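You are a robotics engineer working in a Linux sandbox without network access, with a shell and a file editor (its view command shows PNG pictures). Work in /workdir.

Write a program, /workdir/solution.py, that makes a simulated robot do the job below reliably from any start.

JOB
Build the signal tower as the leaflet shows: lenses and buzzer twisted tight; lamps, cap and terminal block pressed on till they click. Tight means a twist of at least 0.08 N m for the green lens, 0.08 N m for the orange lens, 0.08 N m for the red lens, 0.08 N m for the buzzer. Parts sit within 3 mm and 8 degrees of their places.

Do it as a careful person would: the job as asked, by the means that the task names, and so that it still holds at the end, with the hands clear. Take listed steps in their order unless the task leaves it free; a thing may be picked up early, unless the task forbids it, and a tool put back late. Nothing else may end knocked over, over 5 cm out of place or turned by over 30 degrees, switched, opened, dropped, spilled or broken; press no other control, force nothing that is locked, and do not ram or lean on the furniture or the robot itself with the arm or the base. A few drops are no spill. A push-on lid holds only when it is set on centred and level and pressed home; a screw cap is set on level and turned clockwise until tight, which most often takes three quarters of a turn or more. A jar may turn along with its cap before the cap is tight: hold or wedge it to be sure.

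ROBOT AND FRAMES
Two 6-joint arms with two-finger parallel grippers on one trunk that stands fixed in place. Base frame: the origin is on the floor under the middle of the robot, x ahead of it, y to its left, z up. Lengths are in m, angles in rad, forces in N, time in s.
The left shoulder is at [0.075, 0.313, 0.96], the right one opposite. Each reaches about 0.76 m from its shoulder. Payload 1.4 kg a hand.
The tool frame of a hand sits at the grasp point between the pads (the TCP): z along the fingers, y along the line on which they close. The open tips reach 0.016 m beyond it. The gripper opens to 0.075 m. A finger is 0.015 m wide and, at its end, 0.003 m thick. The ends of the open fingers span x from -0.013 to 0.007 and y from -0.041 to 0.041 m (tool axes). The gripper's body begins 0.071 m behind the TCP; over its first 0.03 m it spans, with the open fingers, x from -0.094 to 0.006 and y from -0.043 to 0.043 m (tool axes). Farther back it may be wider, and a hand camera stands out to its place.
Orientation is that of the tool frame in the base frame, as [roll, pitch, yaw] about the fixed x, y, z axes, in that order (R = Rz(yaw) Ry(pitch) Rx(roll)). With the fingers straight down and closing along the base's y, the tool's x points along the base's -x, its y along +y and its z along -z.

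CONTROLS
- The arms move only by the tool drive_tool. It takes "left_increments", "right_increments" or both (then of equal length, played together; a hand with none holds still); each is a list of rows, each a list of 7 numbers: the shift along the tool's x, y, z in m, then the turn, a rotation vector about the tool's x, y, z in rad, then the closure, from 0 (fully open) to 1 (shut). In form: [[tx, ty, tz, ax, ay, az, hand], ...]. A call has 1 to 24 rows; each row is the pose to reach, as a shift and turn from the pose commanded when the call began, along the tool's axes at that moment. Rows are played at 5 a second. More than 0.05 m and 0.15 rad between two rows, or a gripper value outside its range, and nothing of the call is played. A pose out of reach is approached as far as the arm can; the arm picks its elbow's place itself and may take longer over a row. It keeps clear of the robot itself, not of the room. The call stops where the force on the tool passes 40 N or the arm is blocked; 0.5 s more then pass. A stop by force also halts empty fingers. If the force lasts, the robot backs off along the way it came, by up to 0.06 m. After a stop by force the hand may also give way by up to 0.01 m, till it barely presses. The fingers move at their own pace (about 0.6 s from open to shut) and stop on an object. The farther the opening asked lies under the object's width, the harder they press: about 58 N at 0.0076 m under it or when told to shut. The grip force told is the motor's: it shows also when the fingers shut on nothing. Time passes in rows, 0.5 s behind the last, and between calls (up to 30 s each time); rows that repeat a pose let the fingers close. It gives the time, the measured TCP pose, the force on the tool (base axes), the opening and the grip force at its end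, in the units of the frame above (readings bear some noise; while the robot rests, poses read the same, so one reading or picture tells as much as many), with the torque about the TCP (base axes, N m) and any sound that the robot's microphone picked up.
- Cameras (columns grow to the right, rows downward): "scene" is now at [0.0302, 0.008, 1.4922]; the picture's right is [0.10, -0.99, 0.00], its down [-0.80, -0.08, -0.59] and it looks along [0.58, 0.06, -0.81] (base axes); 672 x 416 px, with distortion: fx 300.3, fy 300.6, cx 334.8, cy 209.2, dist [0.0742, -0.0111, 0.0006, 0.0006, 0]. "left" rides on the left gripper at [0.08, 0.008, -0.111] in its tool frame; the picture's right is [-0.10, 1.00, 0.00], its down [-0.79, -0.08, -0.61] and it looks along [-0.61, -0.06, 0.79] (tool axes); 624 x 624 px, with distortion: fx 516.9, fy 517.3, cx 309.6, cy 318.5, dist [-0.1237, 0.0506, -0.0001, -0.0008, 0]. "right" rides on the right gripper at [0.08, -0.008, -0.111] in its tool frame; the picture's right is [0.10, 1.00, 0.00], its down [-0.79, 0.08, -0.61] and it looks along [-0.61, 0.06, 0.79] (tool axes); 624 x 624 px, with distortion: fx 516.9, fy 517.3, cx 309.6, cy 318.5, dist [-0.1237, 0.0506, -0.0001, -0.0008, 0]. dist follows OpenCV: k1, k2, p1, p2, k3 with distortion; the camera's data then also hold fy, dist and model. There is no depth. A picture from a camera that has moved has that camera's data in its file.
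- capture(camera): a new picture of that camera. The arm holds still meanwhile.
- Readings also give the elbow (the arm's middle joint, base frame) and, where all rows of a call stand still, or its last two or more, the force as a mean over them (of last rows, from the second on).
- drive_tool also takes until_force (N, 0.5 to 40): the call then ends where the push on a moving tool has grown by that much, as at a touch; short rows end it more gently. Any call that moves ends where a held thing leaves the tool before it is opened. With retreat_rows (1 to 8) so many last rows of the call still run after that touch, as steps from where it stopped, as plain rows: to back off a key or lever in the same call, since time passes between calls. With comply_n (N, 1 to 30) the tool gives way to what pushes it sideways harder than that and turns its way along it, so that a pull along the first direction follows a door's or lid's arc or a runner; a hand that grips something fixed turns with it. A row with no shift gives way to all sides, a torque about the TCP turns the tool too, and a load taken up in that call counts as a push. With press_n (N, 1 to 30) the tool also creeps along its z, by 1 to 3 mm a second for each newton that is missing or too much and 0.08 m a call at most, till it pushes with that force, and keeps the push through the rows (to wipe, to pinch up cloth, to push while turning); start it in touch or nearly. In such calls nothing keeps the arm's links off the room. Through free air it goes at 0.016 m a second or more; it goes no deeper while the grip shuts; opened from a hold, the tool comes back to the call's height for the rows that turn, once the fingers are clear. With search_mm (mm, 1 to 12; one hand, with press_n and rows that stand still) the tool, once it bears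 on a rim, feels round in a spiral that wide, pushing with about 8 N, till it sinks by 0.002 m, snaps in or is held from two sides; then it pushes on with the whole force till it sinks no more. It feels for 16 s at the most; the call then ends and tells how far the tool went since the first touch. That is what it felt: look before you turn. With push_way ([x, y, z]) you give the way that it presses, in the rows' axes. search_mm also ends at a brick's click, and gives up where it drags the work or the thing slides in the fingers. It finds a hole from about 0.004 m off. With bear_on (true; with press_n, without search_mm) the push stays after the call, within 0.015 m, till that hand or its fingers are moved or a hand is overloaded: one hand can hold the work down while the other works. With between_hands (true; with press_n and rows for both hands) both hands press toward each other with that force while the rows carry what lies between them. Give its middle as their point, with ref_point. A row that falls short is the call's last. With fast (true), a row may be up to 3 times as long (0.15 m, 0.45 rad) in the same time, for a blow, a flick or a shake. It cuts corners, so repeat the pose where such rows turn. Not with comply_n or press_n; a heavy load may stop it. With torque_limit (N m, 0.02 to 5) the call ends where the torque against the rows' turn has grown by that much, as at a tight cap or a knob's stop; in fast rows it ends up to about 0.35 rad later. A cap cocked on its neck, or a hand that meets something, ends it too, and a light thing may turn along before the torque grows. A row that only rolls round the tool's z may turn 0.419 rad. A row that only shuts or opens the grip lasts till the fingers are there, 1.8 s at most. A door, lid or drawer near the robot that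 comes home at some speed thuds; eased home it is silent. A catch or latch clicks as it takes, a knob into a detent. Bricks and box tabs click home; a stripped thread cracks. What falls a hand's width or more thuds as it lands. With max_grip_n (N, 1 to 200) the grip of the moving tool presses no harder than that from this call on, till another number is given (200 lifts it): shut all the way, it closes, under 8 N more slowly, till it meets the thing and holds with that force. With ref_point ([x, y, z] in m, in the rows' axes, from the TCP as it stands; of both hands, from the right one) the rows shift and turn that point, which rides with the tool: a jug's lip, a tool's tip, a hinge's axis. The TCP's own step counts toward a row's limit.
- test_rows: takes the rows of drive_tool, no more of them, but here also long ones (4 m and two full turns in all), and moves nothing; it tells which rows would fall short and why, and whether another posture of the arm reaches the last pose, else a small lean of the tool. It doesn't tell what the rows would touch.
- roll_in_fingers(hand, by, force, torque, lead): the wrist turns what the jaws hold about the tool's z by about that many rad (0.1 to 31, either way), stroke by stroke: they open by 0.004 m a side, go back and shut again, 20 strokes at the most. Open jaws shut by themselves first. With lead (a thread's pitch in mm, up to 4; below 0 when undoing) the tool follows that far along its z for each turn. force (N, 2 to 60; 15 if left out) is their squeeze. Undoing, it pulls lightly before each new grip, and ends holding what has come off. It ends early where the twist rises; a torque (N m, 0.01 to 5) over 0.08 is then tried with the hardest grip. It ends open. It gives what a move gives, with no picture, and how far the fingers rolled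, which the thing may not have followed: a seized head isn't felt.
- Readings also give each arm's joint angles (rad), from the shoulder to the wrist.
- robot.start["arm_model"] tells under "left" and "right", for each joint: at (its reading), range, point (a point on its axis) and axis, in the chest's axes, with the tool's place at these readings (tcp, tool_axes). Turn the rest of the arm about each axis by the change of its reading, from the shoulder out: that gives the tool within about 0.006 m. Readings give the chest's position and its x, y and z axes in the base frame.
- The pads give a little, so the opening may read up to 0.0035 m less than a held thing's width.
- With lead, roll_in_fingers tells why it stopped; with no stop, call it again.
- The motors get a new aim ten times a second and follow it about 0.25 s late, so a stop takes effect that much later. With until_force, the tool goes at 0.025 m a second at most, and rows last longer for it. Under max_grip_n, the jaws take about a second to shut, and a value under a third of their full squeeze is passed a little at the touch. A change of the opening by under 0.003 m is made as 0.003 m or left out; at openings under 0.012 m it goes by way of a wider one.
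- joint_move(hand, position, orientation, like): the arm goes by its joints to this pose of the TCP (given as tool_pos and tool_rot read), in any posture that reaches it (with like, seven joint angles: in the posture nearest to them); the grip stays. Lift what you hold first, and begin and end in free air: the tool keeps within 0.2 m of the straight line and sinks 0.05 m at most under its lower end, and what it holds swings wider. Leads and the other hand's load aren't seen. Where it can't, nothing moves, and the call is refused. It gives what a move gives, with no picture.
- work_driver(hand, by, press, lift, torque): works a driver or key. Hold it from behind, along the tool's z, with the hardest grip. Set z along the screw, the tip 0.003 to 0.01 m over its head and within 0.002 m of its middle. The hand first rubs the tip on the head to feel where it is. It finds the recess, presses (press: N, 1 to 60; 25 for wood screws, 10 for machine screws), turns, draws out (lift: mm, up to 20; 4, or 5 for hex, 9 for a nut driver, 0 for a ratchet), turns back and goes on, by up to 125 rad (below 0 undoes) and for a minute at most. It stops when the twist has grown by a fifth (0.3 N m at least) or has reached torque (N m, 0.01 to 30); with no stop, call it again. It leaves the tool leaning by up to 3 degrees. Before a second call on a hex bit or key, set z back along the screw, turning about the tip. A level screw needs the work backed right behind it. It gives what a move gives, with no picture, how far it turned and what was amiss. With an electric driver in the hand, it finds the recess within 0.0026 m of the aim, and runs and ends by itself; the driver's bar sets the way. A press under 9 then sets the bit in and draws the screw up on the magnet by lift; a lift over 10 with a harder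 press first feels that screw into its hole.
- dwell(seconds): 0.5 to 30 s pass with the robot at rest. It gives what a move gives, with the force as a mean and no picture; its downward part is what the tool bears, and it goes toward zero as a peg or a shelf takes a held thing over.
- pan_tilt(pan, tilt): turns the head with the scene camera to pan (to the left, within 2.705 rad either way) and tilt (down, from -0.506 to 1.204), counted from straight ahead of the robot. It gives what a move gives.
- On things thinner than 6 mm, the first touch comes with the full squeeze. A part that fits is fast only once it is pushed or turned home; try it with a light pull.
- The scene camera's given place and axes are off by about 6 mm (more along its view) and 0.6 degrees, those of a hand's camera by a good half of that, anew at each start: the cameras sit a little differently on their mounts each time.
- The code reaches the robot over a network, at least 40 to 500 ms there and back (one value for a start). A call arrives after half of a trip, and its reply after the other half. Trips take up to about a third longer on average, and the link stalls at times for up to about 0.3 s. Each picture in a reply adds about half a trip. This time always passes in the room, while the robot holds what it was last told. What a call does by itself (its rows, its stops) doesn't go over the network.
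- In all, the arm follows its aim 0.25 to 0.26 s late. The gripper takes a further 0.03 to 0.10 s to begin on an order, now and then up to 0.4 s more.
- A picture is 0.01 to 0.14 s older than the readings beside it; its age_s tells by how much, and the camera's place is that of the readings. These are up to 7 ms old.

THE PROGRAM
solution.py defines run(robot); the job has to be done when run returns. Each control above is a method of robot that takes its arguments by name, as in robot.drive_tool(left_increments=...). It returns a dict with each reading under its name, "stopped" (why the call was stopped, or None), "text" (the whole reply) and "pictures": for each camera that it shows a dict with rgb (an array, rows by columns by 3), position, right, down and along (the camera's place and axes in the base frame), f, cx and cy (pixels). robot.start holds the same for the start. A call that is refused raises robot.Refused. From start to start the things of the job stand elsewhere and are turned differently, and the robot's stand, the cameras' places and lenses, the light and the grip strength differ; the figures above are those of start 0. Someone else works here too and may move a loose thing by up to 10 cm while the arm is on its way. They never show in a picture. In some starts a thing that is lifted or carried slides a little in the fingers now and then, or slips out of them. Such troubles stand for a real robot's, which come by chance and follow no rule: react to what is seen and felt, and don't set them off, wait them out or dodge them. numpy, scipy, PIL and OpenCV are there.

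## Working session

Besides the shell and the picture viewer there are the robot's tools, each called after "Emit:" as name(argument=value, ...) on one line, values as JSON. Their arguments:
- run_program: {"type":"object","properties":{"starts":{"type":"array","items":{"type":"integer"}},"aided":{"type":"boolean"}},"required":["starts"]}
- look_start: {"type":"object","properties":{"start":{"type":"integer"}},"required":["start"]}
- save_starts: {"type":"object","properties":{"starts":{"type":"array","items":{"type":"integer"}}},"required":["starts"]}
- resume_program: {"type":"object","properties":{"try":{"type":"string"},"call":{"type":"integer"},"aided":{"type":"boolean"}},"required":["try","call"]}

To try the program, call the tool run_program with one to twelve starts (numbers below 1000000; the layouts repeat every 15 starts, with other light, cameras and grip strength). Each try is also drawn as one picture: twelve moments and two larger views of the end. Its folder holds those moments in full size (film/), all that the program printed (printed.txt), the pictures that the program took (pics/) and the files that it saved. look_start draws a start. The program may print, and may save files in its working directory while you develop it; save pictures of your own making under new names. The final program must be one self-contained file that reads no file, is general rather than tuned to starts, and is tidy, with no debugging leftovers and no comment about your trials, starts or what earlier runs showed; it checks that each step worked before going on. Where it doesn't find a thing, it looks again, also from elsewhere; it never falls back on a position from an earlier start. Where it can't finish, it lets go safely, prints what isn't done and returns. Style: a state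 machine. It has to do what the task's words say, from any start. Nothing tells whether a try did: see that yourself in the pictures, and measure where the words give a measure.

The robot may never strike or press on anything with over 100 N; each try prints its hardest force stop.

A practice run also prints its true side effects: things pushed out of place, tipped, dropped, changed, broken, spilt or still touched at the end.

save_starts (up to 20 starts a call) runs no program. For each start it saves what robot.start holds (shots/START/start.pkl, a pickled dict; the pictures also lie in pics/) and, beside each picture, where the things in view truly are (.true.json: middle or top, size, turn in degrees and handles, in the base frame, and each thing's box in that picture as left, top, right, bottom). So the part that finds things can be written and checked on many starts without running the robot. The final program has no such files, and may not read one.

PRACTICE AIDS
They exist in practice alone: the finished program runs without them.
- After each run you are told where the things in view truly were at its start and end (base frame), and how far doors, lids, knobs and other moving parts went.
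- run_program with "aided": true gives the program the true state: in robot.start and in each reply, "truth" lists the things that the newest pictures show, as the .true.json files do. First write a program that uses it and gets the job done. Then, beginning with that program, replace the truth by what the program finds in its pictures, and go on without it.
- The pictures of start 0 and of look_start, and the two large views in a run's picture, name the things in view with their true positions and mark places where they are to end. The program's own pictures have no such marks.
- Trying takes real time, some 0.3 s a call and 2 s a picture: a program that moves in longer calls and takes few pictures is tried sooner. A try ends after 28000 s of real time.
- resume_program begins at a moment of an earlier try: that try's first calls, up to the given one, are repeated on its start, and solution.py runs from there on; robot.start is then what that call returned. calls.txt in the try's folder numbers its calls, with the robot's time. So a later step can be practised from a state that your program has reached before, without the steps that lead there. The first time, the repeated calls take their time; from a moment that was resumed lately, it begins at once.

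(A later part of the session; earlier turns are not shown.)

```bash
cd /workdir; for s in 124 73 109 60; do echo "== $s"; grep ">>" runs/039_start$s/dev.txt; done; cat exp9.py
```

```text
== 124
   >> down (0, 0, 0) [1.3 -0.6 7.1|0.2 0.0 0.1] TRUE [2.6 0.6 8.0] tilt 1 yaw 1 footyaw 67 
   >>       rock [-2.7 -1.2 0.7|0.0 0.8 -0.5] TRUE [0.0 1.7 1.0] tilt 1 yaw 1 footyaw 67 
   >> down (0, 0, 2.5) [-0.3 0.5 5.8|0.1 0.0 2.5] TRUE [1.3 1.1 7.0] tilt 0 yaw 5 footyaw 67 
   >>       rock [-2.6 -0.5 0.0|0.4 0.3 1.3] TRUE [0.3 1.2 1.0] tilt 0 yaw 2 footyaw 68 
   >> down (0, 0, -2.5) [-1.3 0.7 1.0|-0.0 0.6 -2.8] TRUE [0.3 1.2 1.0] tilt 1 yaw 0 footyaw 68 
   >> down (0, 1.2, 0) [-0.3 0.7 6.1|-0.1 -0.0 -0.2] TRUE [1.3 1.5 7.0] tilt 0 yaw 3 footyaw 68 
   >>       rock [-2.1 -0.2 -0.4|-0.2 0.5 -0.7] TRUE [-0.3 0.3 1.0] tilt 0 yaw 1 footyaw 69 
   >> down (0, -1.2, 0) [-1.4 -0.6 3.0|0.7 2.4 -1.4] TRUE [0.6 0.6 4.0] tilt 2 yaw 1 footyaw 69 
   >>       rock [-2.1 0.5 -1.1|0.3 0.8 -0.5] TRUE [-1.3 0.3 1.0] tilt 1 yaw 1 footyaw 70 
   >> down (1.5, 0.8, 1.5) [-0.7 -0.1 3.7|0.5 2.9 -0.4] TRUE [0.0 -0.3 5.0] tilt 3 yaw 1 footyaw 70 
   >>       rock [-2.6 -1.1 -0.9|-0.3 0.8 0.6] TRUE [-0.3 1.0 1.0] tilt 1 yaw 1 footyaw 71 
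   >> down (-1.5, -0.8, -1.5) [-2.8 -1.3 5.0|0.2 0.3 -1.7] TRUE [-1.3 0.7 6.0] tilt 0 yaw 0 footyaw 71 
   >>       rock [-3.2 -1.8 -0.5|-0.2 0.6 -1.8] TRUE [-0.3 1.0 1.0] tilt 0 yaw 0 footyaw 71 
   >> down (3, 0, 1) [4.5 0.0 6.0|-0.0 -0.4 0.9] TRUE [5.0 0.9 8.0] tilt 1 yaw 4 footyaw 71 
   >>       rock [3.0 -0.3 5.5|-0.3 -0.1 0.9] TRUE [4.1 0.6 8.0] tilt 0 yaw 3 footyaw 71 
   >> down (-3, 0, -1) [-2.6 0.3 5.2|0.1 0.3 -1.0] TRUE [-1.6 1.6 7.0] tilt 0 yaw 1 footyaw 71 
   >>       rock [-2.9 -0.2 -0.4|-0.1 0.0 -1.2] TRUE [-0.3 1.0 1.0] tilt 0 yaw 1 footyaw 71 
== 73
   >> down (0, 0, 0) [-1.6 0.5 5.3|0.0 0.9 0.0] TRUE [-0.3 1.0 6.0] tilt 0 yaw 2 footyaw 36 
   >>       rock [-2.5 -0.5 -0.8|-0.0 0.4 -0.6] TRUE [0.3 1.8 1.0] tilt 1 yaw 1 footyaw 36 
   >> down (0, 0, 2.5) [-0.8 0.5 4.6|0.4 0.1 2.6] TRUE [1.1 1.2 7.0] tilt 1 yaw 4 footyaw 36 
   >>       rock [-2.5 -0.5 -1.1|0.2 0.4 1.7] TRUE [-0.3 0.8 1.0] tilt 0 yaw 1 footyaw 38 
   >> down (0, 0, -2.5) [-1.6 0.3 0.3|0.2 0.8 -2.4] TRUE [-0.3 0.8 1.0] tilt 0 yaw -1 footyaw 38 
   >> down (0, 1.2, 0) [-1.2 1.2 4.0|0.1 0.4 -0.1] TRUE [-0.3 0.8 6.0] tilt 1 yaw 2 footyaw 38 
   >>       rock [-1.7 0.1 -1.3|-0.2 0.1 -0.4] TRUE [-0.3 0.8 1.0] tilt 1 yaw 1 footyaw 38 
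   >> down (0, -1.2, 0) [-0.8 -0.0 3.3|0.4 0.0 0.0] TRUE [-0.3 0.8 6.0] tilt 0 yaw 2 footyaw 38 
   >>       rock [-1.3 -1.1 -1.7|0.2 -0.1 -0.5] TRUE [-0.3 0.6 1.0] tilt 1 yaw 0 footyaw 39 
   >> down (1.5, 0.8, 1.5) [0.7 1.4 3.9|0.3 -0.1 1.5] TRUE [0.5 0.0 7.0] tilt 1 yaw 3 footyaw 39 
   >>       rock [-1.0 0.2 -1.9|0.3 0.6 0.9] TRUE [-1.0 1.1 1.0] tilt 1 yaw 1 footyaw 40 
   >> down (-1.5, -0.8, -1.5) [-4.5 -0.1 6.0|0.1 1.3 -1.7] TRUE [-4.4 -0.1 8.0] tilt 1 yaw 0 footyaw 40 
   >>       rock [-1.8 -0.6 -1.3|-0.0 -0.0 -1.8] TRUE [-1.0 1.1 1.0] tilt 1 yaw 0 footyaw 40 
   >> down (3, 0, 1) [4.3 1.5 5.4|0.3 -0.5 1.2] TRUE [4.0 1.1 8.0] tilt 1 yaw 3 footyaw 40 
   >>       rock [2.5 -1.0 4.7|-0.0 0.0 0.3] TRUE [2.8 -0.5 8.0] tilt 1 yaw 2 footyaw 40 
   >> down (-3, 0, -1) [-2.4 1.8 5.7|0.0 0.2 -1.0] TRUE [-2.6 2.3 7.0] tilt 1 yaw 0 footyaw 40 
   >>       rock [-2.3 0.9 -1.3|-0.1 -0.1 -1.2] TRUE [-1.0 1.1 1.0] tilt 1 yaw 0 footyaw 40 
== 109
   >> down (0, 0, 0) [-1.9 0.9 5.5|0.4 0.7 -0.1] TRUE [-0.8 1.4 6.0] tilt 0 yaw -2 footyaw 67 
   >>       rock [-2.1 -0.0 0.4|-0.1 0.6 0.1] TRUE [0.4 0.8 1.0] tilt 1 yaw -1 footyaw 67 
   >> down (0, 0, 2.5) [-0.7 0.4 5.3|0.4 0.3 2.5] TRUE [0.7 -0.2 7.0] tilt 0 yaw 1 footyaw 67 
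   >>       rock [-2.2 0.4 0.2|0.3 0.4 2.2] TRUE [0.1 1.7 1.0] tilt 0 yaw 0 footyaw 67 
   >> down (0, 0, -2.5) [0.2 1.1 5.6|0.2 0.4 -2.5] TRUE [0.4 0.8 7.0] tilt 0 yaw -5 footyaw 67 
   >>       rock [-2.0 0.5 0.1|-0.6 0.3 -1.8] TRUE [-0.7 0.6 1.0] tilt 1 yaw -1 footyaw 65 
   >> down (0, 1.2, 0) [-2.0 1.9 5.9|0.4 0.9 -0.1] TRUE [-1.0 1.5 7.0] tilt 1 yaw -2 footyaw 65 
   >>       rock [-2.5 2.1 -1.1|0.4 0.4 -0.4] TRUE [1.1 1.3 0.0] tilt 0 yaw 0 footyaw 63 heard: snap
== 60
   >> down (0, 0, 0) [-1.5 -0.1 6.4|-0.2 0.6 -0.0] TRUE [0.7 -1.2 6.0] tilt 0 yaw 1 footyaw 159 
   >>       rock [-2.9 -0.6 1.3|0.0 0.6 -0.4] TRUE [0.4 -0.7 1.0] tilt 0 yaw 0 footyaw 160 
   >> down (0, 0, 2.5) [-1.3 0.1 6.8|0.1 -0.0 2.4] TRUE [1.7 -1.2 7.0] tilt 1 yaw 3 footyaw 160 
   >>       rock [-4.2 -2.2 1.3|-0.3 1.1 1.8] TRUE [-0.5 -1.8 1.0] tilt 0 yaw 0 footyaw 162 
   >> down (0, 0, -2.5) [1.6 -0.2 7.7|0.0 -0.2 -2.4] TRUE [3.5 -1.2 8.0] tilt 1 yaw -1 footyaw 162 
   >>       rock [-2.4 -1.3 1.5|-0.4 0.6 -2.7] TRUE [-0.0 -0.5 1.0] tilt 0 yaw -1 footyaw 162 
   >> down (0, 1.2, 0) [-0.1 1.1 7.5|-0.2 0.1 -0.1] TRUE [2.4 1.6 8.0] tilt 1 yaw 1 footyaw 162 
   >>       rock [-2.9 -1.8 1.4|-0.4 0.7 -0.5] TRUE [-0.0 -0.8 1.0] tilt 0 yaw -1 footyaw 163 
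   >> down (0, -1.2, 0) [-0.9 -1.1 6.8|0.2 0.4 -0.1] TRUE [2.2 -1.0 7.0] tilt 1 yaw 0 footyaw 163 
   >>       rock [-3.4 -2.7 1.4|-0.1 0.7 -0.6] TRUE [-0.4 -0.2 1.0] tilt 0 yaw -1 footyaw 164 
   >> down (1.5, 0.8, 1.5) [3.1 0.3 7.7|0.1 -0.3 1.4] TRUE [5.9 0.2 8.0] tilt 1 yaw 2 footyaw 164 
   >>       rock [1.6 -1.1 7.3|-0.1 -0.4 1.4] TRUE [5.0 -0.2 8.0] tilt 1 yaw 2 footyaw 164 
   >> down (-1.5, -0.8, -1.5) [-1.3 -0.5 5.6|0.2 0.3 -1.5] TRUE [0.9 -0.8 6.0] tilt 1 yaw -1 footyaw 164 
   >>       rock [-3.0 -1.5 1.0|-0.5 0.4 -1.9] TRUE [0.5 0.2 1.0] tilt 0 yaw -1 footyaw 164 
   >> down (3, 0, 1) [4.3 -0.0 7.6|-0.2 -0.4 0.8] TRUE [7.2 -0.3 8.0] tilt 1 yaw 1 footyaw 164 
   >>       rock [2.7 -1.1 7.3|0.0 -0.3 0.5] TRUE [5.9 0.2 8.0] tilt 1 yaw 1 footyaw 164 
   >> down (-3, 0, -1) [-2.7 0.0 1.9|-0.2 -0.3 -1.2] TRUE [-0.4 -0.2 2.0] tilt 1 yaw -1 footyaw 164 
   >>       rock [-2.4 -0.9 1.0|-0.2 -0.1 -1.4] TRUE [-0.4 -0.2 1.0] tilt 1 yaw -1 footyaw 164 
def hs(b,tag):
    a=b.arm; r=b.robot.last; s=a.side; h=turn(UP*b.plan.put).T
    d=difference(a.tool@b.held,b.tool_for(0)@b.held)
    T={t['name']:t for t in b.robot.capture(camera=s).get('truth',[])}
    if 'tower foot' in T: b.tfoot=T['tower foot']
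    tr=''; z=9
    if 'terminal block' in T:
        f=b.tfoot; k=T['terminal block']; home=np.array(f['centre'])+turn(UP*np.radians(f['yaw']))@HEADER_AT; home[2]=0.768; z=(k['centre'][2]-0.768)*1e3
        tr='TRUE %s tilt %s yaw %.0f footyaw %.0f'%(fmt(h@(np.array(k['centre'])-home)),k['tilt'],np.degrees(wrap(np.radians(k['yaw']-f['yaw']),np.pi)),f['yaw'])
    note('   >>',tag,np.r_[h@d[:3],h@d[3:]],tr,a.heard); return z
def seat(self):
    step,arm=self.step,self.arm; h=turn(UP*self.plan.put); tf=self.tool_for; c=self.home()[:3,3]
    for x,y,w in ((0,0,0),(0,0,2.5),(0,0,-2.5),(0,1.2,0),(0,-1.2,0),(1.5,0.8,1.5),(-1.5,-0.8,-1.5),(3,0,1),(-3,0,-1)):
        T=lambda z: nudged(swung(tf(z),c,np.radians(w)),h@[x*MM,y*MM,0])
        arm.heard=''; arm.settle(T(0.011)); arm.move(T(0.004),pace=0.3,least=5); arm.move(T(self.height()-0.002),force=-3*UP,least=4)
        if hs(self,'down %s'%((x,y,w),))>2:
            arm.rock(T(self.height()-0.001),c); hs(self,'      rock')
        if 'snap' in arm.heard: break
        arm.relax(); arm.move(tf(0.02),pace=0.5,least=5)
        view=arm.look(); self.see_held(view); self.see_tower(arm,view)
Builder.seat=seat
def PREP(b):
    b.steps=b.steps[:1]; b.ATTEMPTS=2
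    k=b.needed; b.needed=lambda kind: max(k(kind), 4 if kind is JOINT else 1)
    b.give_up=lambda: None
```

```bash
cd /workdir; wc -l src/*.py; cat src/g_build.py
```

```text
   77 src/a_head.py
  142 src/b_shape.py
  260 src/c_see.py
  105 src/c_survey.py
   46 src/d_chain.py
  286 src/e_arm.py
  103 src/f_steps.py
  581 src/g_build.py
 1600 total


# ---------------------------------------------------------------- the job

class Builder:
    """The state machine: each state is a method that returns the next one."""
    STROKE = 0.4        # how far the hand swings to either side in a twist
    THREAD = 3.7        # how far a part is turned at the least
    TIGHT = 0.18        # the twist, in N m, that counts as tight with the joints' friction in it
    ATTEMPTS = 7        # at seating one part
    PATIENCE = 8        # setbacks allowed in one step
    GAZES = ((0.1, 1.0), (0.1, 0.94), (0.22, 1.06), (-0.02, 1.06))      # the head's pan and tilt

    def __init__(self, robot):
        self.robot = robot
        self.arms = [Arm(robot, "left"), Arm(robot, "right")]
        self.untaught = list(self.arms)
        self.steps = leaflet()
        self.done = 0                           # how many steps are finished
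        self.setbacks = 0                       # in the present step
        self.tries = 0                          # at seating the present part
        self.foot = upright(UP * FOOT.top)      # pose of the top of its post
        self.stand = None                       # where the foot was first seen
        self.waiting = {}                       # kind -> likely poses, best first
        self.misses = []                        # (name, position) where a thing was sought in vain
        self.part = None                        # pose of the present part where it waits
        self.plan = None
        self.held = None                        # the part's pose in the tool's frame
        self.taken = None                       # that pose when the fingers shut
        self.seated = False                     # whether the part has been set on its seat
        self.loose = None                       # its pose, if it was let go there short of home
        self.turned = 0.0                       # how far it has been twisted there
        self.fast = False                       # whether it has clicked or is tight

    def run(self):
        state = self.start
        while state:
            try:
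                state = state()
            except (Setback, self.robot.Refused) as reason:
                print(f"{self.step.kind.name}: {reason}")
                self.setbacks += 1
                state = (self.recover if self.setbacks < self.PATIENCE else
                         self.give_up if self.setbacks < self.PATIENCE + 3 else None)
        missing = [step.kind.name for step in self.steps[self.done:]]
        print("Not done: " + ", ".join(missing) if missing else "The tower is built.")

    @property
    def step(self):
        return self.steps[min(self.done, len(self.steps) - 1)]

    @property
    def arm(self):
        return self.plan.arm

    def needed(self, kind):
        return sum(step.kind is kind for step in self.steps[self.done:])

    # -- the tower so far

    def tower(self, count=None):
        """The shape of the tower after so many steps, and the pose of its top."""
        parts = [(FOOT, FOOT.top)] + [(s.kind, s.top) for s in self.steps[1:self.done if count is None else count]]
        top = max(height for _, height in parts)
        shape = sum((kind.shape.shifted(UP * (height - top)) for kind, height in parts), Shape())
        return shape, upright([*self.foot[:2, 3], top], yaw_of(self.foot))

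    def home(self):
        """The pose where the present part belongs."""
        seat = self.foot @ pose(HEADER_AT) if self.step.kind is TERMINAL else self.foot
        return upright([*seat[:2, 3], self.step.top], yaw_of(self.foot))

    def see_tower(self, arm, view, shift=0.004, tilt=0.03):
        shape, guess = self.tower()
        fit = locate(view, shape, guess, shift, tilt)
        if fit.support < 0.55:
            self.misses.append((FOOT.name, self.foot[:3, 3].copy()))
            raise Setback("the tower isn't where it was")
        if self.step.kind is TERMINAL and self.held is not None:
            turns = [fit.place @ upright((0, 0, 0), angle) for angle in np.arange(-5, 6) * 1.5 * shift]
            fit = max((refine(view, shape + PLATE, place, place, [0.002] * 3 + [0.02] * 3) for place in turns),
                      key=lambda fit: fit.score)
        place = arm.learn(fit.place, guess[2, 3])
        self.foot = upright([*place[:2, 3], FOOT.top], yaw_of(place))

    def spot_tower(self, survey):
        shape, top = self.tower()
        shown = next((s for s in reversed(self.steps[1:self.done]) if s.kind is not JOINT), None)
        height = top[2, 3]
        spots = ((*FOOT.spots[1][:2], (height - FOOT.top) / MM + 30), shown.kind.spots[0]) if shown else FOOT.spots
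        near = survey.distance_to(self.foot[:3, 3]) < (np.inf if self.stand is None else 0.15)
        found = survey.spot(replace(FOOT, shape=shape, top=height, spots=spots), near, on_board=False)
        if not found:
            raise Setback("the foot isn't to be seen")
        self.foot[:2, 3] = found[0][1][:2, 3]
        if self.stand is None:
            self.stand = self.foot[:3, 3].copy()
        if self.done == 0:
            away = survey.distance_to(self.foot[:3, 3])
            for _, header in survey.spot(SOCKET, (away > 0.045) & (away < 0.08), on_board=False)[:1]:
                bearing = np.arctan2(*(header - self.foot)[1::-1, 3]) - np.arctan2(*HEADER_AT[1::-1])
                self.foot = upright(self.foot[:3, 3], bearing)

    # -- keeping clear

    def obstacles(self):
        """The other waiting parts, and the tower, each as a list of (top's middle, radius)."""
        parts = [(place[:3, 3], kind.width / 2) for kind, places in self.waiting.items()
                 for place in places[:self.needed(kind)] if place is not self.part]
        top = self.tower()[1][:3, 3]
        return parts, [(top, 0.0235), (top - UP * 0.011, 0.028)]

    def safe_height(self):
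        return max(self.tower(self.done + self.seated)[1][2, 3], 0.803) + (0.045 if self.held is None else 0.06)

    def go_over(self, arm, goal):
        """Takes the hand to the goal over all that stands."""
        for other in self.arms:
            if other is not arm:
                self.withdraw(other)
        arm.travel(*(nudged(place, UP * max(self.safe_height() - place[2, 3], 0)) for place in (arm.tool, goal)), goal)

    def withdraw(self, arm):
        if not arm.parked:
            arm.travel(nudged(arm.tool, UP * max(self.safe_height() - arm.tool[2, 3], 0.005)))
            arm.park()

    # -- planning a step

    def can_put(self, arm, tool, margins):
        step, (parts, tower) = self.step, self.obstacles()
        opening = step.width_for(tool, self.home()) + step.release
        return (carry(tool, FINGERTIP)[2] > SOCKET.top + 0.0015
                and hand_is_clear(tool, opening, parts if step.kind.round else parts + tower, margins[1])
                and arm.reaches_over(tool, step.clears + 0.015, margins[0]))

    def can_take(self, arm, tool, margins):
        step, (parts, tower) = self.step, self.obstacles()
        return (hand_is_clear(tool, step.width_for(tool, self.part) + 0.024, parts + tower, margins[1])
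                and arm.reaches_over(tool, step.tips + 0.01, margins[0]))

    def plans(self, arm, margins, known_yaw):
        """The arm's ways of holding the part that work both where it is and at its home, with their costs."""
        step, part, home = self.step, self.part, self.home()
        from_part, from_home = arm.chain.bearing(part[:3, 3]), arm.chain.bearing(home[:3, 3])
        groups = [(from_part + SWINGS, from_home + SWINGS, 0.0)]
        if known_yaw and step.kind is TERMINAL:
            groups = [(headings(part, [side], from_part), headings(home, [side], from_home), penalty)
                      for side, penalty in ((np.pi / 2, 0.0), (0, 0.15))]
        elif known_yaw:
            groups = [(headings(part, (np.pi / 2, 0, 0.3, -0.3, 0.6, -0.6), from_part), from_home + SWINGS, 0.0)]
        for takes, puts, penalty in groups:
            for pitch in PITCHES:
                put = first(h for h in puts if self.can_put(arm, step.grasp(home, h, pitch), margins))
                take = None if put is None else first(
                    h for h in takes if self.can_take(arm, step.grasp(part, h, pitch), margins))
                if take is not None:
                    swing = abs(take - from_part) + abs(put - from_home) + abs(from_part)
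                    yield pitch + penalty + 0.2 * swing, Plan(arm, pitch, take, put)
                    break

    def make_plan(self, known_yaw):
        for margins in MARGINS:
            plans = [plan for arm in self.arms for plan in self.plans(arm, margins, known_yaw)]
            if plans:
                return min(plans, key=lambda item: item[0])[1]
        raise Setback("no arm reaches both it and its place")

    def all_in_reach(self):
        """Whether, for each part that is left, one arm reaches both it and its place."""
        def reaches(arm, step, top):
            tool = step.grasp(pose(top), arm.chain.bearing(top), PITCHES[-1])
            return arm.reaches_over(tool, step.clears + 0.015, 0.015)

        return all(any(reaches(arm, step, place[:3, 3]) and reaches(arm, step, np.r_[self.foot[:2, 3], step.top])
                       for arm in self.arms)
                   for step in self.steps[self.done:] for place in self.waiting[step.kind][:self.needed(step.kind)])

    def find_put(self):
        """Chooses the heading at the tower for the part as it is held; tells whether there is one."""
        bearing = self.arm.chain.bearing(self.home()[:3, 3])
        choices = bearing + SWINGS if self.step.kind.round else self.plan.put + np.array([0, np.pi])
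        for margins, self.plan.put in itertools.product((*MARGINS, (-0.004, -0.002)), choices):
            if self.can_put(self.arm, self.tool_for(0), margins):
                return True
        return False

    def part_grasp(self):
        return self.step.grasp(self.part, self.plan.take, self.plan.pitch)

    def tool_for(self, height):
        """The tool's pose that holds the part upright at this height over its home."""
        home = self.home()
        goal = nudged(home, UP * height) @ inverse(self.held)
        swing = wrap(self.plan.put - heading_of(goal))
        return swung(goal, home[:3, 3], swing if self.step.kind.round else np.pi * round(swing / np.pi))

    def height(self):
        """How far the held part is above its home."""
        return (self.arm.tool @ self.held)[2, 3] - self.step.top

    # -- seeing the part

    def see_part(self, view, shift, tilt, spin=0.0):
        kind, arm = self.step.kind, self.arm
        fit = locate(view.only(kind.colour), kind.shape, self.part, shift, tilt, spin)
        doubt = 8 * max(arm.height_doubt(arm.tool) - 0.0015, 0) + 0.004 * max(self.setbacks - 1, 0)
        level = kind.level_near(fit.place[2, 3], doubt)
        if fit.support < 0.55 or abs(fit.place[2, 3] - level) > 0.01 + doubt:
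            raise Setback("it isn't where it was")
        self.part[:] = fit.place
        if tilt_between(fit.place[:3, 2], UP) < 0.08 or kind.width < 0.05:
            place = arm.learn(fit.place, level, 0.01 if kind.width > 0.05 else 0.03)
            self.part[:] = upright(place[:3, 3], yaw_of(place))
        view.covers.append((kind.shape, fit.place))
        return fit.place

    def see_held(self, view):
        kind, tool = self.step.kind, self.arm.tool
        shape, part = kind.shape + TONGUE if kind is TERMINAL else kind.shape, view.only(kind.colour)
        best = Fit(None, 0.0, 0.45, 0)
        for shift, tilt in ((0.003, 0.04), (0.016, 0.3 if kind.round else 0.06)):      # it may have slid in the fingers
            fit = locate(part, shape, tool @ self.held, shift, tilt, 0.0 if kind.round else 0.04)
            held = inverse(tool) @ fit.place
            likely = abs(held[1, 3]) < 0.003 and (kind.round or tilt_between(held[:3, 2], self.taken[:3, 2]) < 0.1)
            if likely and fit.support > best.support and fit.merit > 1.15 * best.merit:
                best = fit
        self.held = self.taken if best.place is None else inverse(tool) @ best.place
        if best.place is None and (self.setbacks < 2 or not self.holds()):
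            raise Setback("it doesn't show in the fingers")
        view.covers.append((shape, tool @ self.held))

    # -- states

    def start(self):
        for arm in self.arms:
            arm.park()
            arm.set_opening(arm.WIDEST)
        return self.survey

    def survey(self):
        """Finds the tower and the parts that wait, from the head."""
        pan, tilt = self.GAZES[self.setbacks % len(self.GAZES)]
        self.robot.pan_tilt(pan=pan, tilt=tilt)
        survey = Survey(self.robot.capture(camera="scene")["pictures"]["scene"], self.misses)
        self.spot_tower(survey)
        if self.held is not None:
            return self.bring
        survey.rule_out(*self.tower())
        survey.rule_out(HEADER + BLOCK.shifted(UP * 0.018), self.foot @ pose(HEADER_AT))
        free = ramp(survey.distance_to(self.foot[:3, 3]), 0.04, 0.1)
        self.waiting = {}
        for kind in (*LENSES.values(), *LAMPS.values(), TERMINAL, LID, SOUNDER, JOINT):
            if self.needed(kind):
                self.waiting[kind] = [place for _, place in survey.spot(kind, free)]
                for place in self.waiting[kind][:self.needed(kind)]:
                    survey.rule_out(kind.shape, place)
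                    free *= survey.distance_to(place[:3, 3]) > 0.03
        return self.calibrate if self.untaught else self.choose

    def calibrate(self):
        """Each arm looks at the foot from several sides, and so learns its own errors."""
        arm = self.untaught[0]
        arm.expect(self.foot[:3, 3], 0.008 if arm is self.arms[0] else 0.003)
        bearing = arm.chain.bearing(self.foot[:3, 3])
        mounted = False
        for swing, rise, shift, tilt in ((0, 0.055, 0.04, 0.17), (0.45, 0.025, 0.03, 0.12),
                                         (-0.45, 0.025, 0.03, 0.12), (0, 0.02, 0.015, 0.06)):
            arm.travel(backed(grasp_pose(self.foot[:3, 3], 0, bearing + swing, 0.5), rise, 0.8 * rise))
            mounted = mounted or arm.find_fingers()
            self.see_tower(arm, arm.look(), shift, tilt)
        self.withdraw(self.untaught.pop(0))
        return self.calibrate if self.untaught else self.choose

    def draw_back(self):
        """Draws a foot that has been moved out of reach back to where it stood."""
        posts = [*itertools.chain(*self.obstacles()), (carry(self.foot, HEADER_AT + UP * 0.018), 0.019)]
        rise = self.tower()[1][2, 3] - FOOT.top + 0.05

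        def hold(top):
            return grasp_pose(top, 0.026, arm.chain.bearing(self.foot[:3, 3]) + swing, pitch)

        for pitch, swing, arm in itertools.product(PITCHES, SWINGS, self.arms):
            if hand_is_clear(hold(self.foot[:3, 3]), 0.072, posts, 0.002) and all(
                    arm.reaches_over(hold(top), rise, 0.02) for top in (self.foot[:3, 3], self.stand)):
                break
        else:
            self.stand = self.foot[:3, 3].copy()
            return self.choose
        arm.expect(self.foot[:3, 3], 0.01)
        arm.set_opening(arm.WIDEST)
        for spare, shift in ((0.02, 0.03), (0.0, 0.006)):
            self.go_over(arm, backed(hold(self.foot[:3, 3]), rise + spare, 0.015 + spare))
            self.see_tower(arm, arm.look(), shift, 0.06)
        arm.travel(backed(hold(self.foot[:3, 3]), rise - 0.015))
        arm.settle(hold(self.foot[:3, 3]), 1.5 * MM, 2 * MM)
        arm.grip(40)
        if not arm.drag(hold(self.stand), FOOT.width):
            raise Setback("the foot doesn't come along")
        self.foot[:3, 3] = self.stand
        return self.recover

    def choose(self):
        """Chooses the part, the arm and the way of holding it for the present step."""
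        if np.linalg.norm(self.stand - self.foot[:3, 3]) > 0.03 and not self.all_in_reach():
            return self.draw_back
        kind = self.step.kind
        places = sorted(self.waiting[kind][:self.needed(kind)],
                        key=lambda place: np.linalg.norm((place - self.foot)[:2, 3]))
        if not places:
            raise Setback("it isn't to be seen")
        for self.part in places[:-1]:
            with suppress(Setback):
                self.plan = self.make_plan(known_yaw=False)
                return self.approach
        self.part = places[-1]
        self.plan = self.make_plan(known_yaw=False)
        return self.approach

    def approach(self):
        """Finds the part with the hand's camera, if need be from farther off and from another side."""
        step, arm, spot = self.step, self.arm, self.part[:3, 3].copy()
        arm.expect(spot, 0.01)
        self.misses.append((step.kind.name, spot))
        spare = step.tips + 3 * arm.height_doubt(self.part_grasp())
        for swing, rise, shift, tilt in ((0.0, 0.027, 0.035, 0.08), (0.25, 0.052, 0.045, 0.25)):
            self.go_over(arm, swung(backed(self.part_grasp(), spare + rise, 0.008 + rise), spot, swing))
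            view = arm.look()
            with suppress(Setback):
                place = self.see_part(view, shift, tilt, 0.0 if step.kind.round else np.pi / 2)
                break
        else:
            raise Setback("it isn't where it was")
        self.misses.pop()
        if step.kind is JOINT:
            rails = locate(view, RAILS, place, 0.004, 0.02, np.pi / 2)
            self.part[:] = self.part @ upright((0, 0, 0), yaw_of(rails.place) - yaw_of(self.part))
        if step.kind in (JOINT, TERMINAL) or np.linalg.norm(self.part[:3, 3] - spot) > 0.015:
            self.plan = self.make_plan(known_yaw=step.kind in (JOINT, TERMINAL))
            self.arm.expect(self.part[:3, 3], 0.003)
            self.go_over(self.arm, backed(self.part_grasp(), step.tips + 0.02, 0.02))
            self.see_part(self.arm.look(), 0.015, 0.05, 0.0 if step.kind.round else 0.1)
        return self.take

    def take(self):
        """Grips the part and lifts it."""
        step, arm = self.step, self.arm
        arm.set_opening(step.width_for(self.part_grasp(), self.part) + 0.024)
        arm.travel(backed(self.part_grasp(), step.tips + 0.006))
        self.see_part(arm.look(), 0.005, 0.03, 0.0 if step.kind.round else 0.05)
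        arm.settle(self.part_grasp(), 1.0 * MM, 1.0 * MM)
        self.take_hold(self.part)
        arm.move(backed(arm.tool, 0.025), pace=0.5)
        return self.bring

    def take_hold(self, place):
        self.arm.grip(self.step.grip)
        self.held = self.taken = inverse(self.arm.tool) @ place
        if not self.holds():
            raise Setback("the fingers didn't shut on it")

    def holds(self):
        """Whether the fingers stand as far apart as the part is wide."""
        return abs(self.arm.opening + 0.001 - self.step.width_for(np.eye(4), self.held)) < 0.003

    def bring(self):
        """Carries the part over its place."""
        step, arm = self.step, self.arm
        if not self.find_put():
            return self.put_back
        self.go_over(arm, self.tool_for(step.clears + 0.018))
        arm.expect(self.foot[:3, 3], 0.004)
        view = arm.look()
        self.see_held(view)
        self.see_tower(arm, view, 0.02, 0.05)
        if not self.find_put():
            return self.put_back
        arm.settle(self.tool_for(step.clears + 0.006), 1.5 * MM, 3 * MM)
        return self.line_up

    def line_up(self):
        """Holds the part just over its seat, till the picture shows them in line."""
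        step, arm = self.step, self.arm
        for _ in range(5):
            arm.settle(self.tool_for(step.meets + 0.003))
            view = arm.look()
            self.see_held(view)
            self.see_tower(arm, view)
            miss = difference(self.tool_for(step.meets) @ self.held, arm.tool @ self.held)
            if np.hypot(*miss[:2]) < 0.8 * MM and np.linalg.norm(miss[3:]) < 0.025:
                break
        return self.seat

    def seat(self):
        """Lowers the part into its seat and feels whether it goes in."""
        step, arm = self.step, self.arm
        self.seated = True
        arm.move(self.tool_for(step.meets - 0.004), pace=0.3, least=5)
        arm.move(self.tool_for(self.height() - 0.002), force=-3 * UP, least=4)
        if self.height() > step.meets - 0.003 and not self.feel_for_seat():
            return self.back_off
        if step.way == "press":
            return self.press
        if self.height() > step.meets - 0.002:
            return self.back_off
        return self.twist if step.way == "twist" else self.release

    def feel_for_seat(self):
        """Slides the part to the middle, and if need be to either side; tells whether it may be in."""
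        arm, middle = self.arm, self.tool_for(self.height())
        floor = middle[2, 3] - 1.3 * MM
        if np.linalg.norm((middle - arm.tool)[:2, 3]) > 1.2 * MM:
            arm.slide(middle, floor)
        if self.step.kind.round and self.tries < 2:
            return True
        way = turn(UP * (self.plan.put + (0, 0, np.pi / 2, 0.5, -0.5)[self.tries % 5]))[:, 0]
        slid = [arm.slide(nudged(middle, way * reach), floor) for reach in (-0.007, 0.006)]
        return not all(slid) or arm.tool[2, 3] < floor

    def press(self):
        self.fast = self.arm.push(self.tool_for(0.002), min(19 + 5 * self.tries, 32))
        return self.release if self.fast else self.back_off

    def back_off(self):
        """Pulls lightly on a part that didn't seem to go in."""
        step, arm = self.step, self.arm
        arm.relax()
        arm.move(self.tool_for(step.meets + 0.008), pace=0.5, least=5)
        view = arm.look()
        self.see_held(view)
        self.see_tower(arm, view)
        if step.way != "lay" and self.height() < 0.003:
            self.fast = step.way == "press"
            return self.release if self.fast else self.twist
        self.seated, self.turned = False, 0.0
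        return self.try_again(self.bring)

    def try_again(self, state):
        self.tries, self.fast = self.tries + 1, False
        print(f"{self.step.kind.name}: it isn't home")
        return state if self.tries < self.ATTEMPTS else self.give_up

    def twist(self):
        """Turns the part clockwise, stroke by stroke, with a grip so light that it slides once it is tight."""
        arm, home = self.arm, self.home()
        centre, middle = home[:3, 3], self.step.grasp(home, self.plan.put, self.plan.pitch)
        widest = next((angle for angle in self.STROKE * np.array([1, 0.75, 0.5]) if all(
            arm.can_reach(swung(middle, centre, end), 0.5) for end in (angle, -angle))), 0.3 * self.STROKE)
        self.held = inverse(middle) @ home
        stroke, grip, firm = 0.0, 8, 0
        while self.turned < 4 * np.pi:
            running = self.turned + 2 * widest < self.THREAD - 0.2
            before, stroke = stroke, widest if running else min(widest, 0.17)
            arm.set_opening(0.072)
            arm.move(*(swung(middle, centre, angle) for angle in np.linspace(-before, stroke, 7)))
            if np.linalg.norm(difference(swung(middle, centre, stroke), arm.tool)[:2]) > 0.003:
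                arm.settle(swung(middle, centre, stroke), 2 * MM, 4 * MM, tries=2)
            arm.grip(grip if running else grip + 2)
            arm.move(*(swung(middle, centre, angle) for angle in np.linspace(stroke, -stroke, 7)),
                     force=-3 * UP * running, pace=0.7, least=7)
            self.turned += 2 * stroke
            firm = firm + 1 if arm.twist > self.TIGHT else 0
            arm.relax()
            if self.turned > self.THREAD and firm >= 2:
                self.fast = True
                return self.release
            if self.turned > self.THREAD and not firm:
                grip = min(grip + 1.5, 15)
        self.turned = 0.0
        raise Setback("it doesn't get tight")

    def release(self):
        self.let_go()
        return self.check

    def let_go(self):
        arm = self.arm
        arm.relax()
        arm.set_opening(arm.opening + self.step.release)
        self.held = None
        arm.move(backed(arm.tool, self.step.tips + 0.004), backed(arm.tool, self.step.tips + 0.015, 0.015), pace=0.5)

    def check(self):
        """Looks whether the part sits where it belongs."""
        step, view, home = self.step, self.arm.look(), self.home()
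        if step.kind is JOINT:
            shape, top = self.tower(self.done + 1)
            offset = locate(view, shape, top, 0.006, 0.04).place @ inverse(top)
            view.covers.append((self.tower()[0], offset @ self.tower()[1]))
            home = offset @ home
            fit = refine(view, RING, home, home, [0.001] * 3 + [0.02] * 3)
        else:
            if step.kind is TERMINAL:
                view.covers.append((POST, self.foot))
            spin = 0.0 if step.kind.round else 0.05
            fit = locate(view.only(step.kind.colour), step.kind.shape, home, 0.008, 0.05, spin)
        miss = difference(fit.place, home)
        doubt = 0.003 if step.kind.round else 0.006      # the block is too small to judge its distance well
        sits = fit.support > 0.6 and abs(miss[2]) < doubt and np.hypot(*miss[3:5]) < 0.1
        if sits and (self.fast or step.way == "lay"):
            self.waiting[step.kind] = [place for place in self.waiting[step.kind] if place is not self.part]
            self.done += 1
            self.setbacks, self.tries, self.turned, self.seated, self.fast, self.misses = 0, 0, 0.0, False, False, []
            return self.choose if self.done < len(self.steps) else self.finish
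        if not sits:
            fit = locate(view.only(step.kind.colour), step.kind.shape, nudged(home, UP * 0.005), 0.012, 0.35)
        if fit.support < 0.5:
            self.seated, self.fast, self.turned = False, False, 0.0
            raise Setback("it has come off the tower")
        self.loose = fit.place
        hangs = step.kind is JOINT and np.linalg.norm((fit.place - home)[:2, 3]) < 0.006
        return self.try_again(self.tamp if hangs else self.regrip)

    def tamp(self):
        """Pushes down a ring that hangs on the neck, with a fingertip at either side."""
        arm, touch = self.arm, grasp_pose(self.home()[:3, 3], 0, self.plan.put, self.plan.pitch)
        arm.set_opening(0.051)
        arm.settle(backed(touch, 0.018))
        arm.move(touch, force=-2 * UP, pace=0.3, least=8)
        self.let_go()
        return self.check

    def regrip(self):
        """Takes hold again of a part that lies on its seat but isn't home."""
        step, arm = self.step, self.arm
        place = upright(self.loose[:3, 3], yaw_of(self.home()))
        grasp = step.grasp(place, self.plan.put, self.plan.pitch)
        arm.set_opening(step.width_for(grasp, place) + step.release)
        arm.settle(backed(grasp, step.tips + 0.004))
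        arm.settle(grasp, 1.0 * MM, 1.5 * MM, tries=2)
        self.take_hold(place)
        return self.twist if step.way == "twist" and self.height() < 0.0035 else self.back_off

    def finish(self):
        for arm in self.arms:
            if arm.closure == 1:
                arm.relax()
                arm.set_opening(arm.WIDEST)
            self.withdraw(arm)

    def put_back(self):
        """Sets the held part down where it was taken."""
        self.set_down()
        raise Setback("its place is out of reach as it is held")

    def set_down(self):
        arm = self.arm
        goal = self.part @ inverse(self.held)
        swing = wrap(self.plan.take - heading_of(goal))
        goal = swung(goal, self.part[:3, 3], swing if self.step.kind.round else 0.0)
        if not arm.can_reach(goal, 0.35):
            goal = arm.eased(goal)
        self.go_over(arm, backed(goal, 0.02))
        arm.settle(backed(goal, 0.011))
        arm.move(goal, force=-2 * UP, pace=0.3, least=5)
        self.seated = False
        self.let_go()

    def recover(self):
        """Sorts out where the part is after a setback, and looks anew."""
        if self.held is not None and not self.holds():
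            self.held = None
            self.arm.set_opening(Arm.WIDEST)
        if self.seated:
            return self.release if self.held is None or self.fast else self.back_off
        if self.held is None:
            self.finish()
        else:
            self.go_over(self.arm, self.arm.aside(self.safe_height()))
        return self.survey

    def give_up(self):
        if self.held is not None and self.seated:
            self.let_go()
        elif self.held is not None:
            self.set_down()
        return self.finish


def run(robot):
    Builder(robot).run()
```

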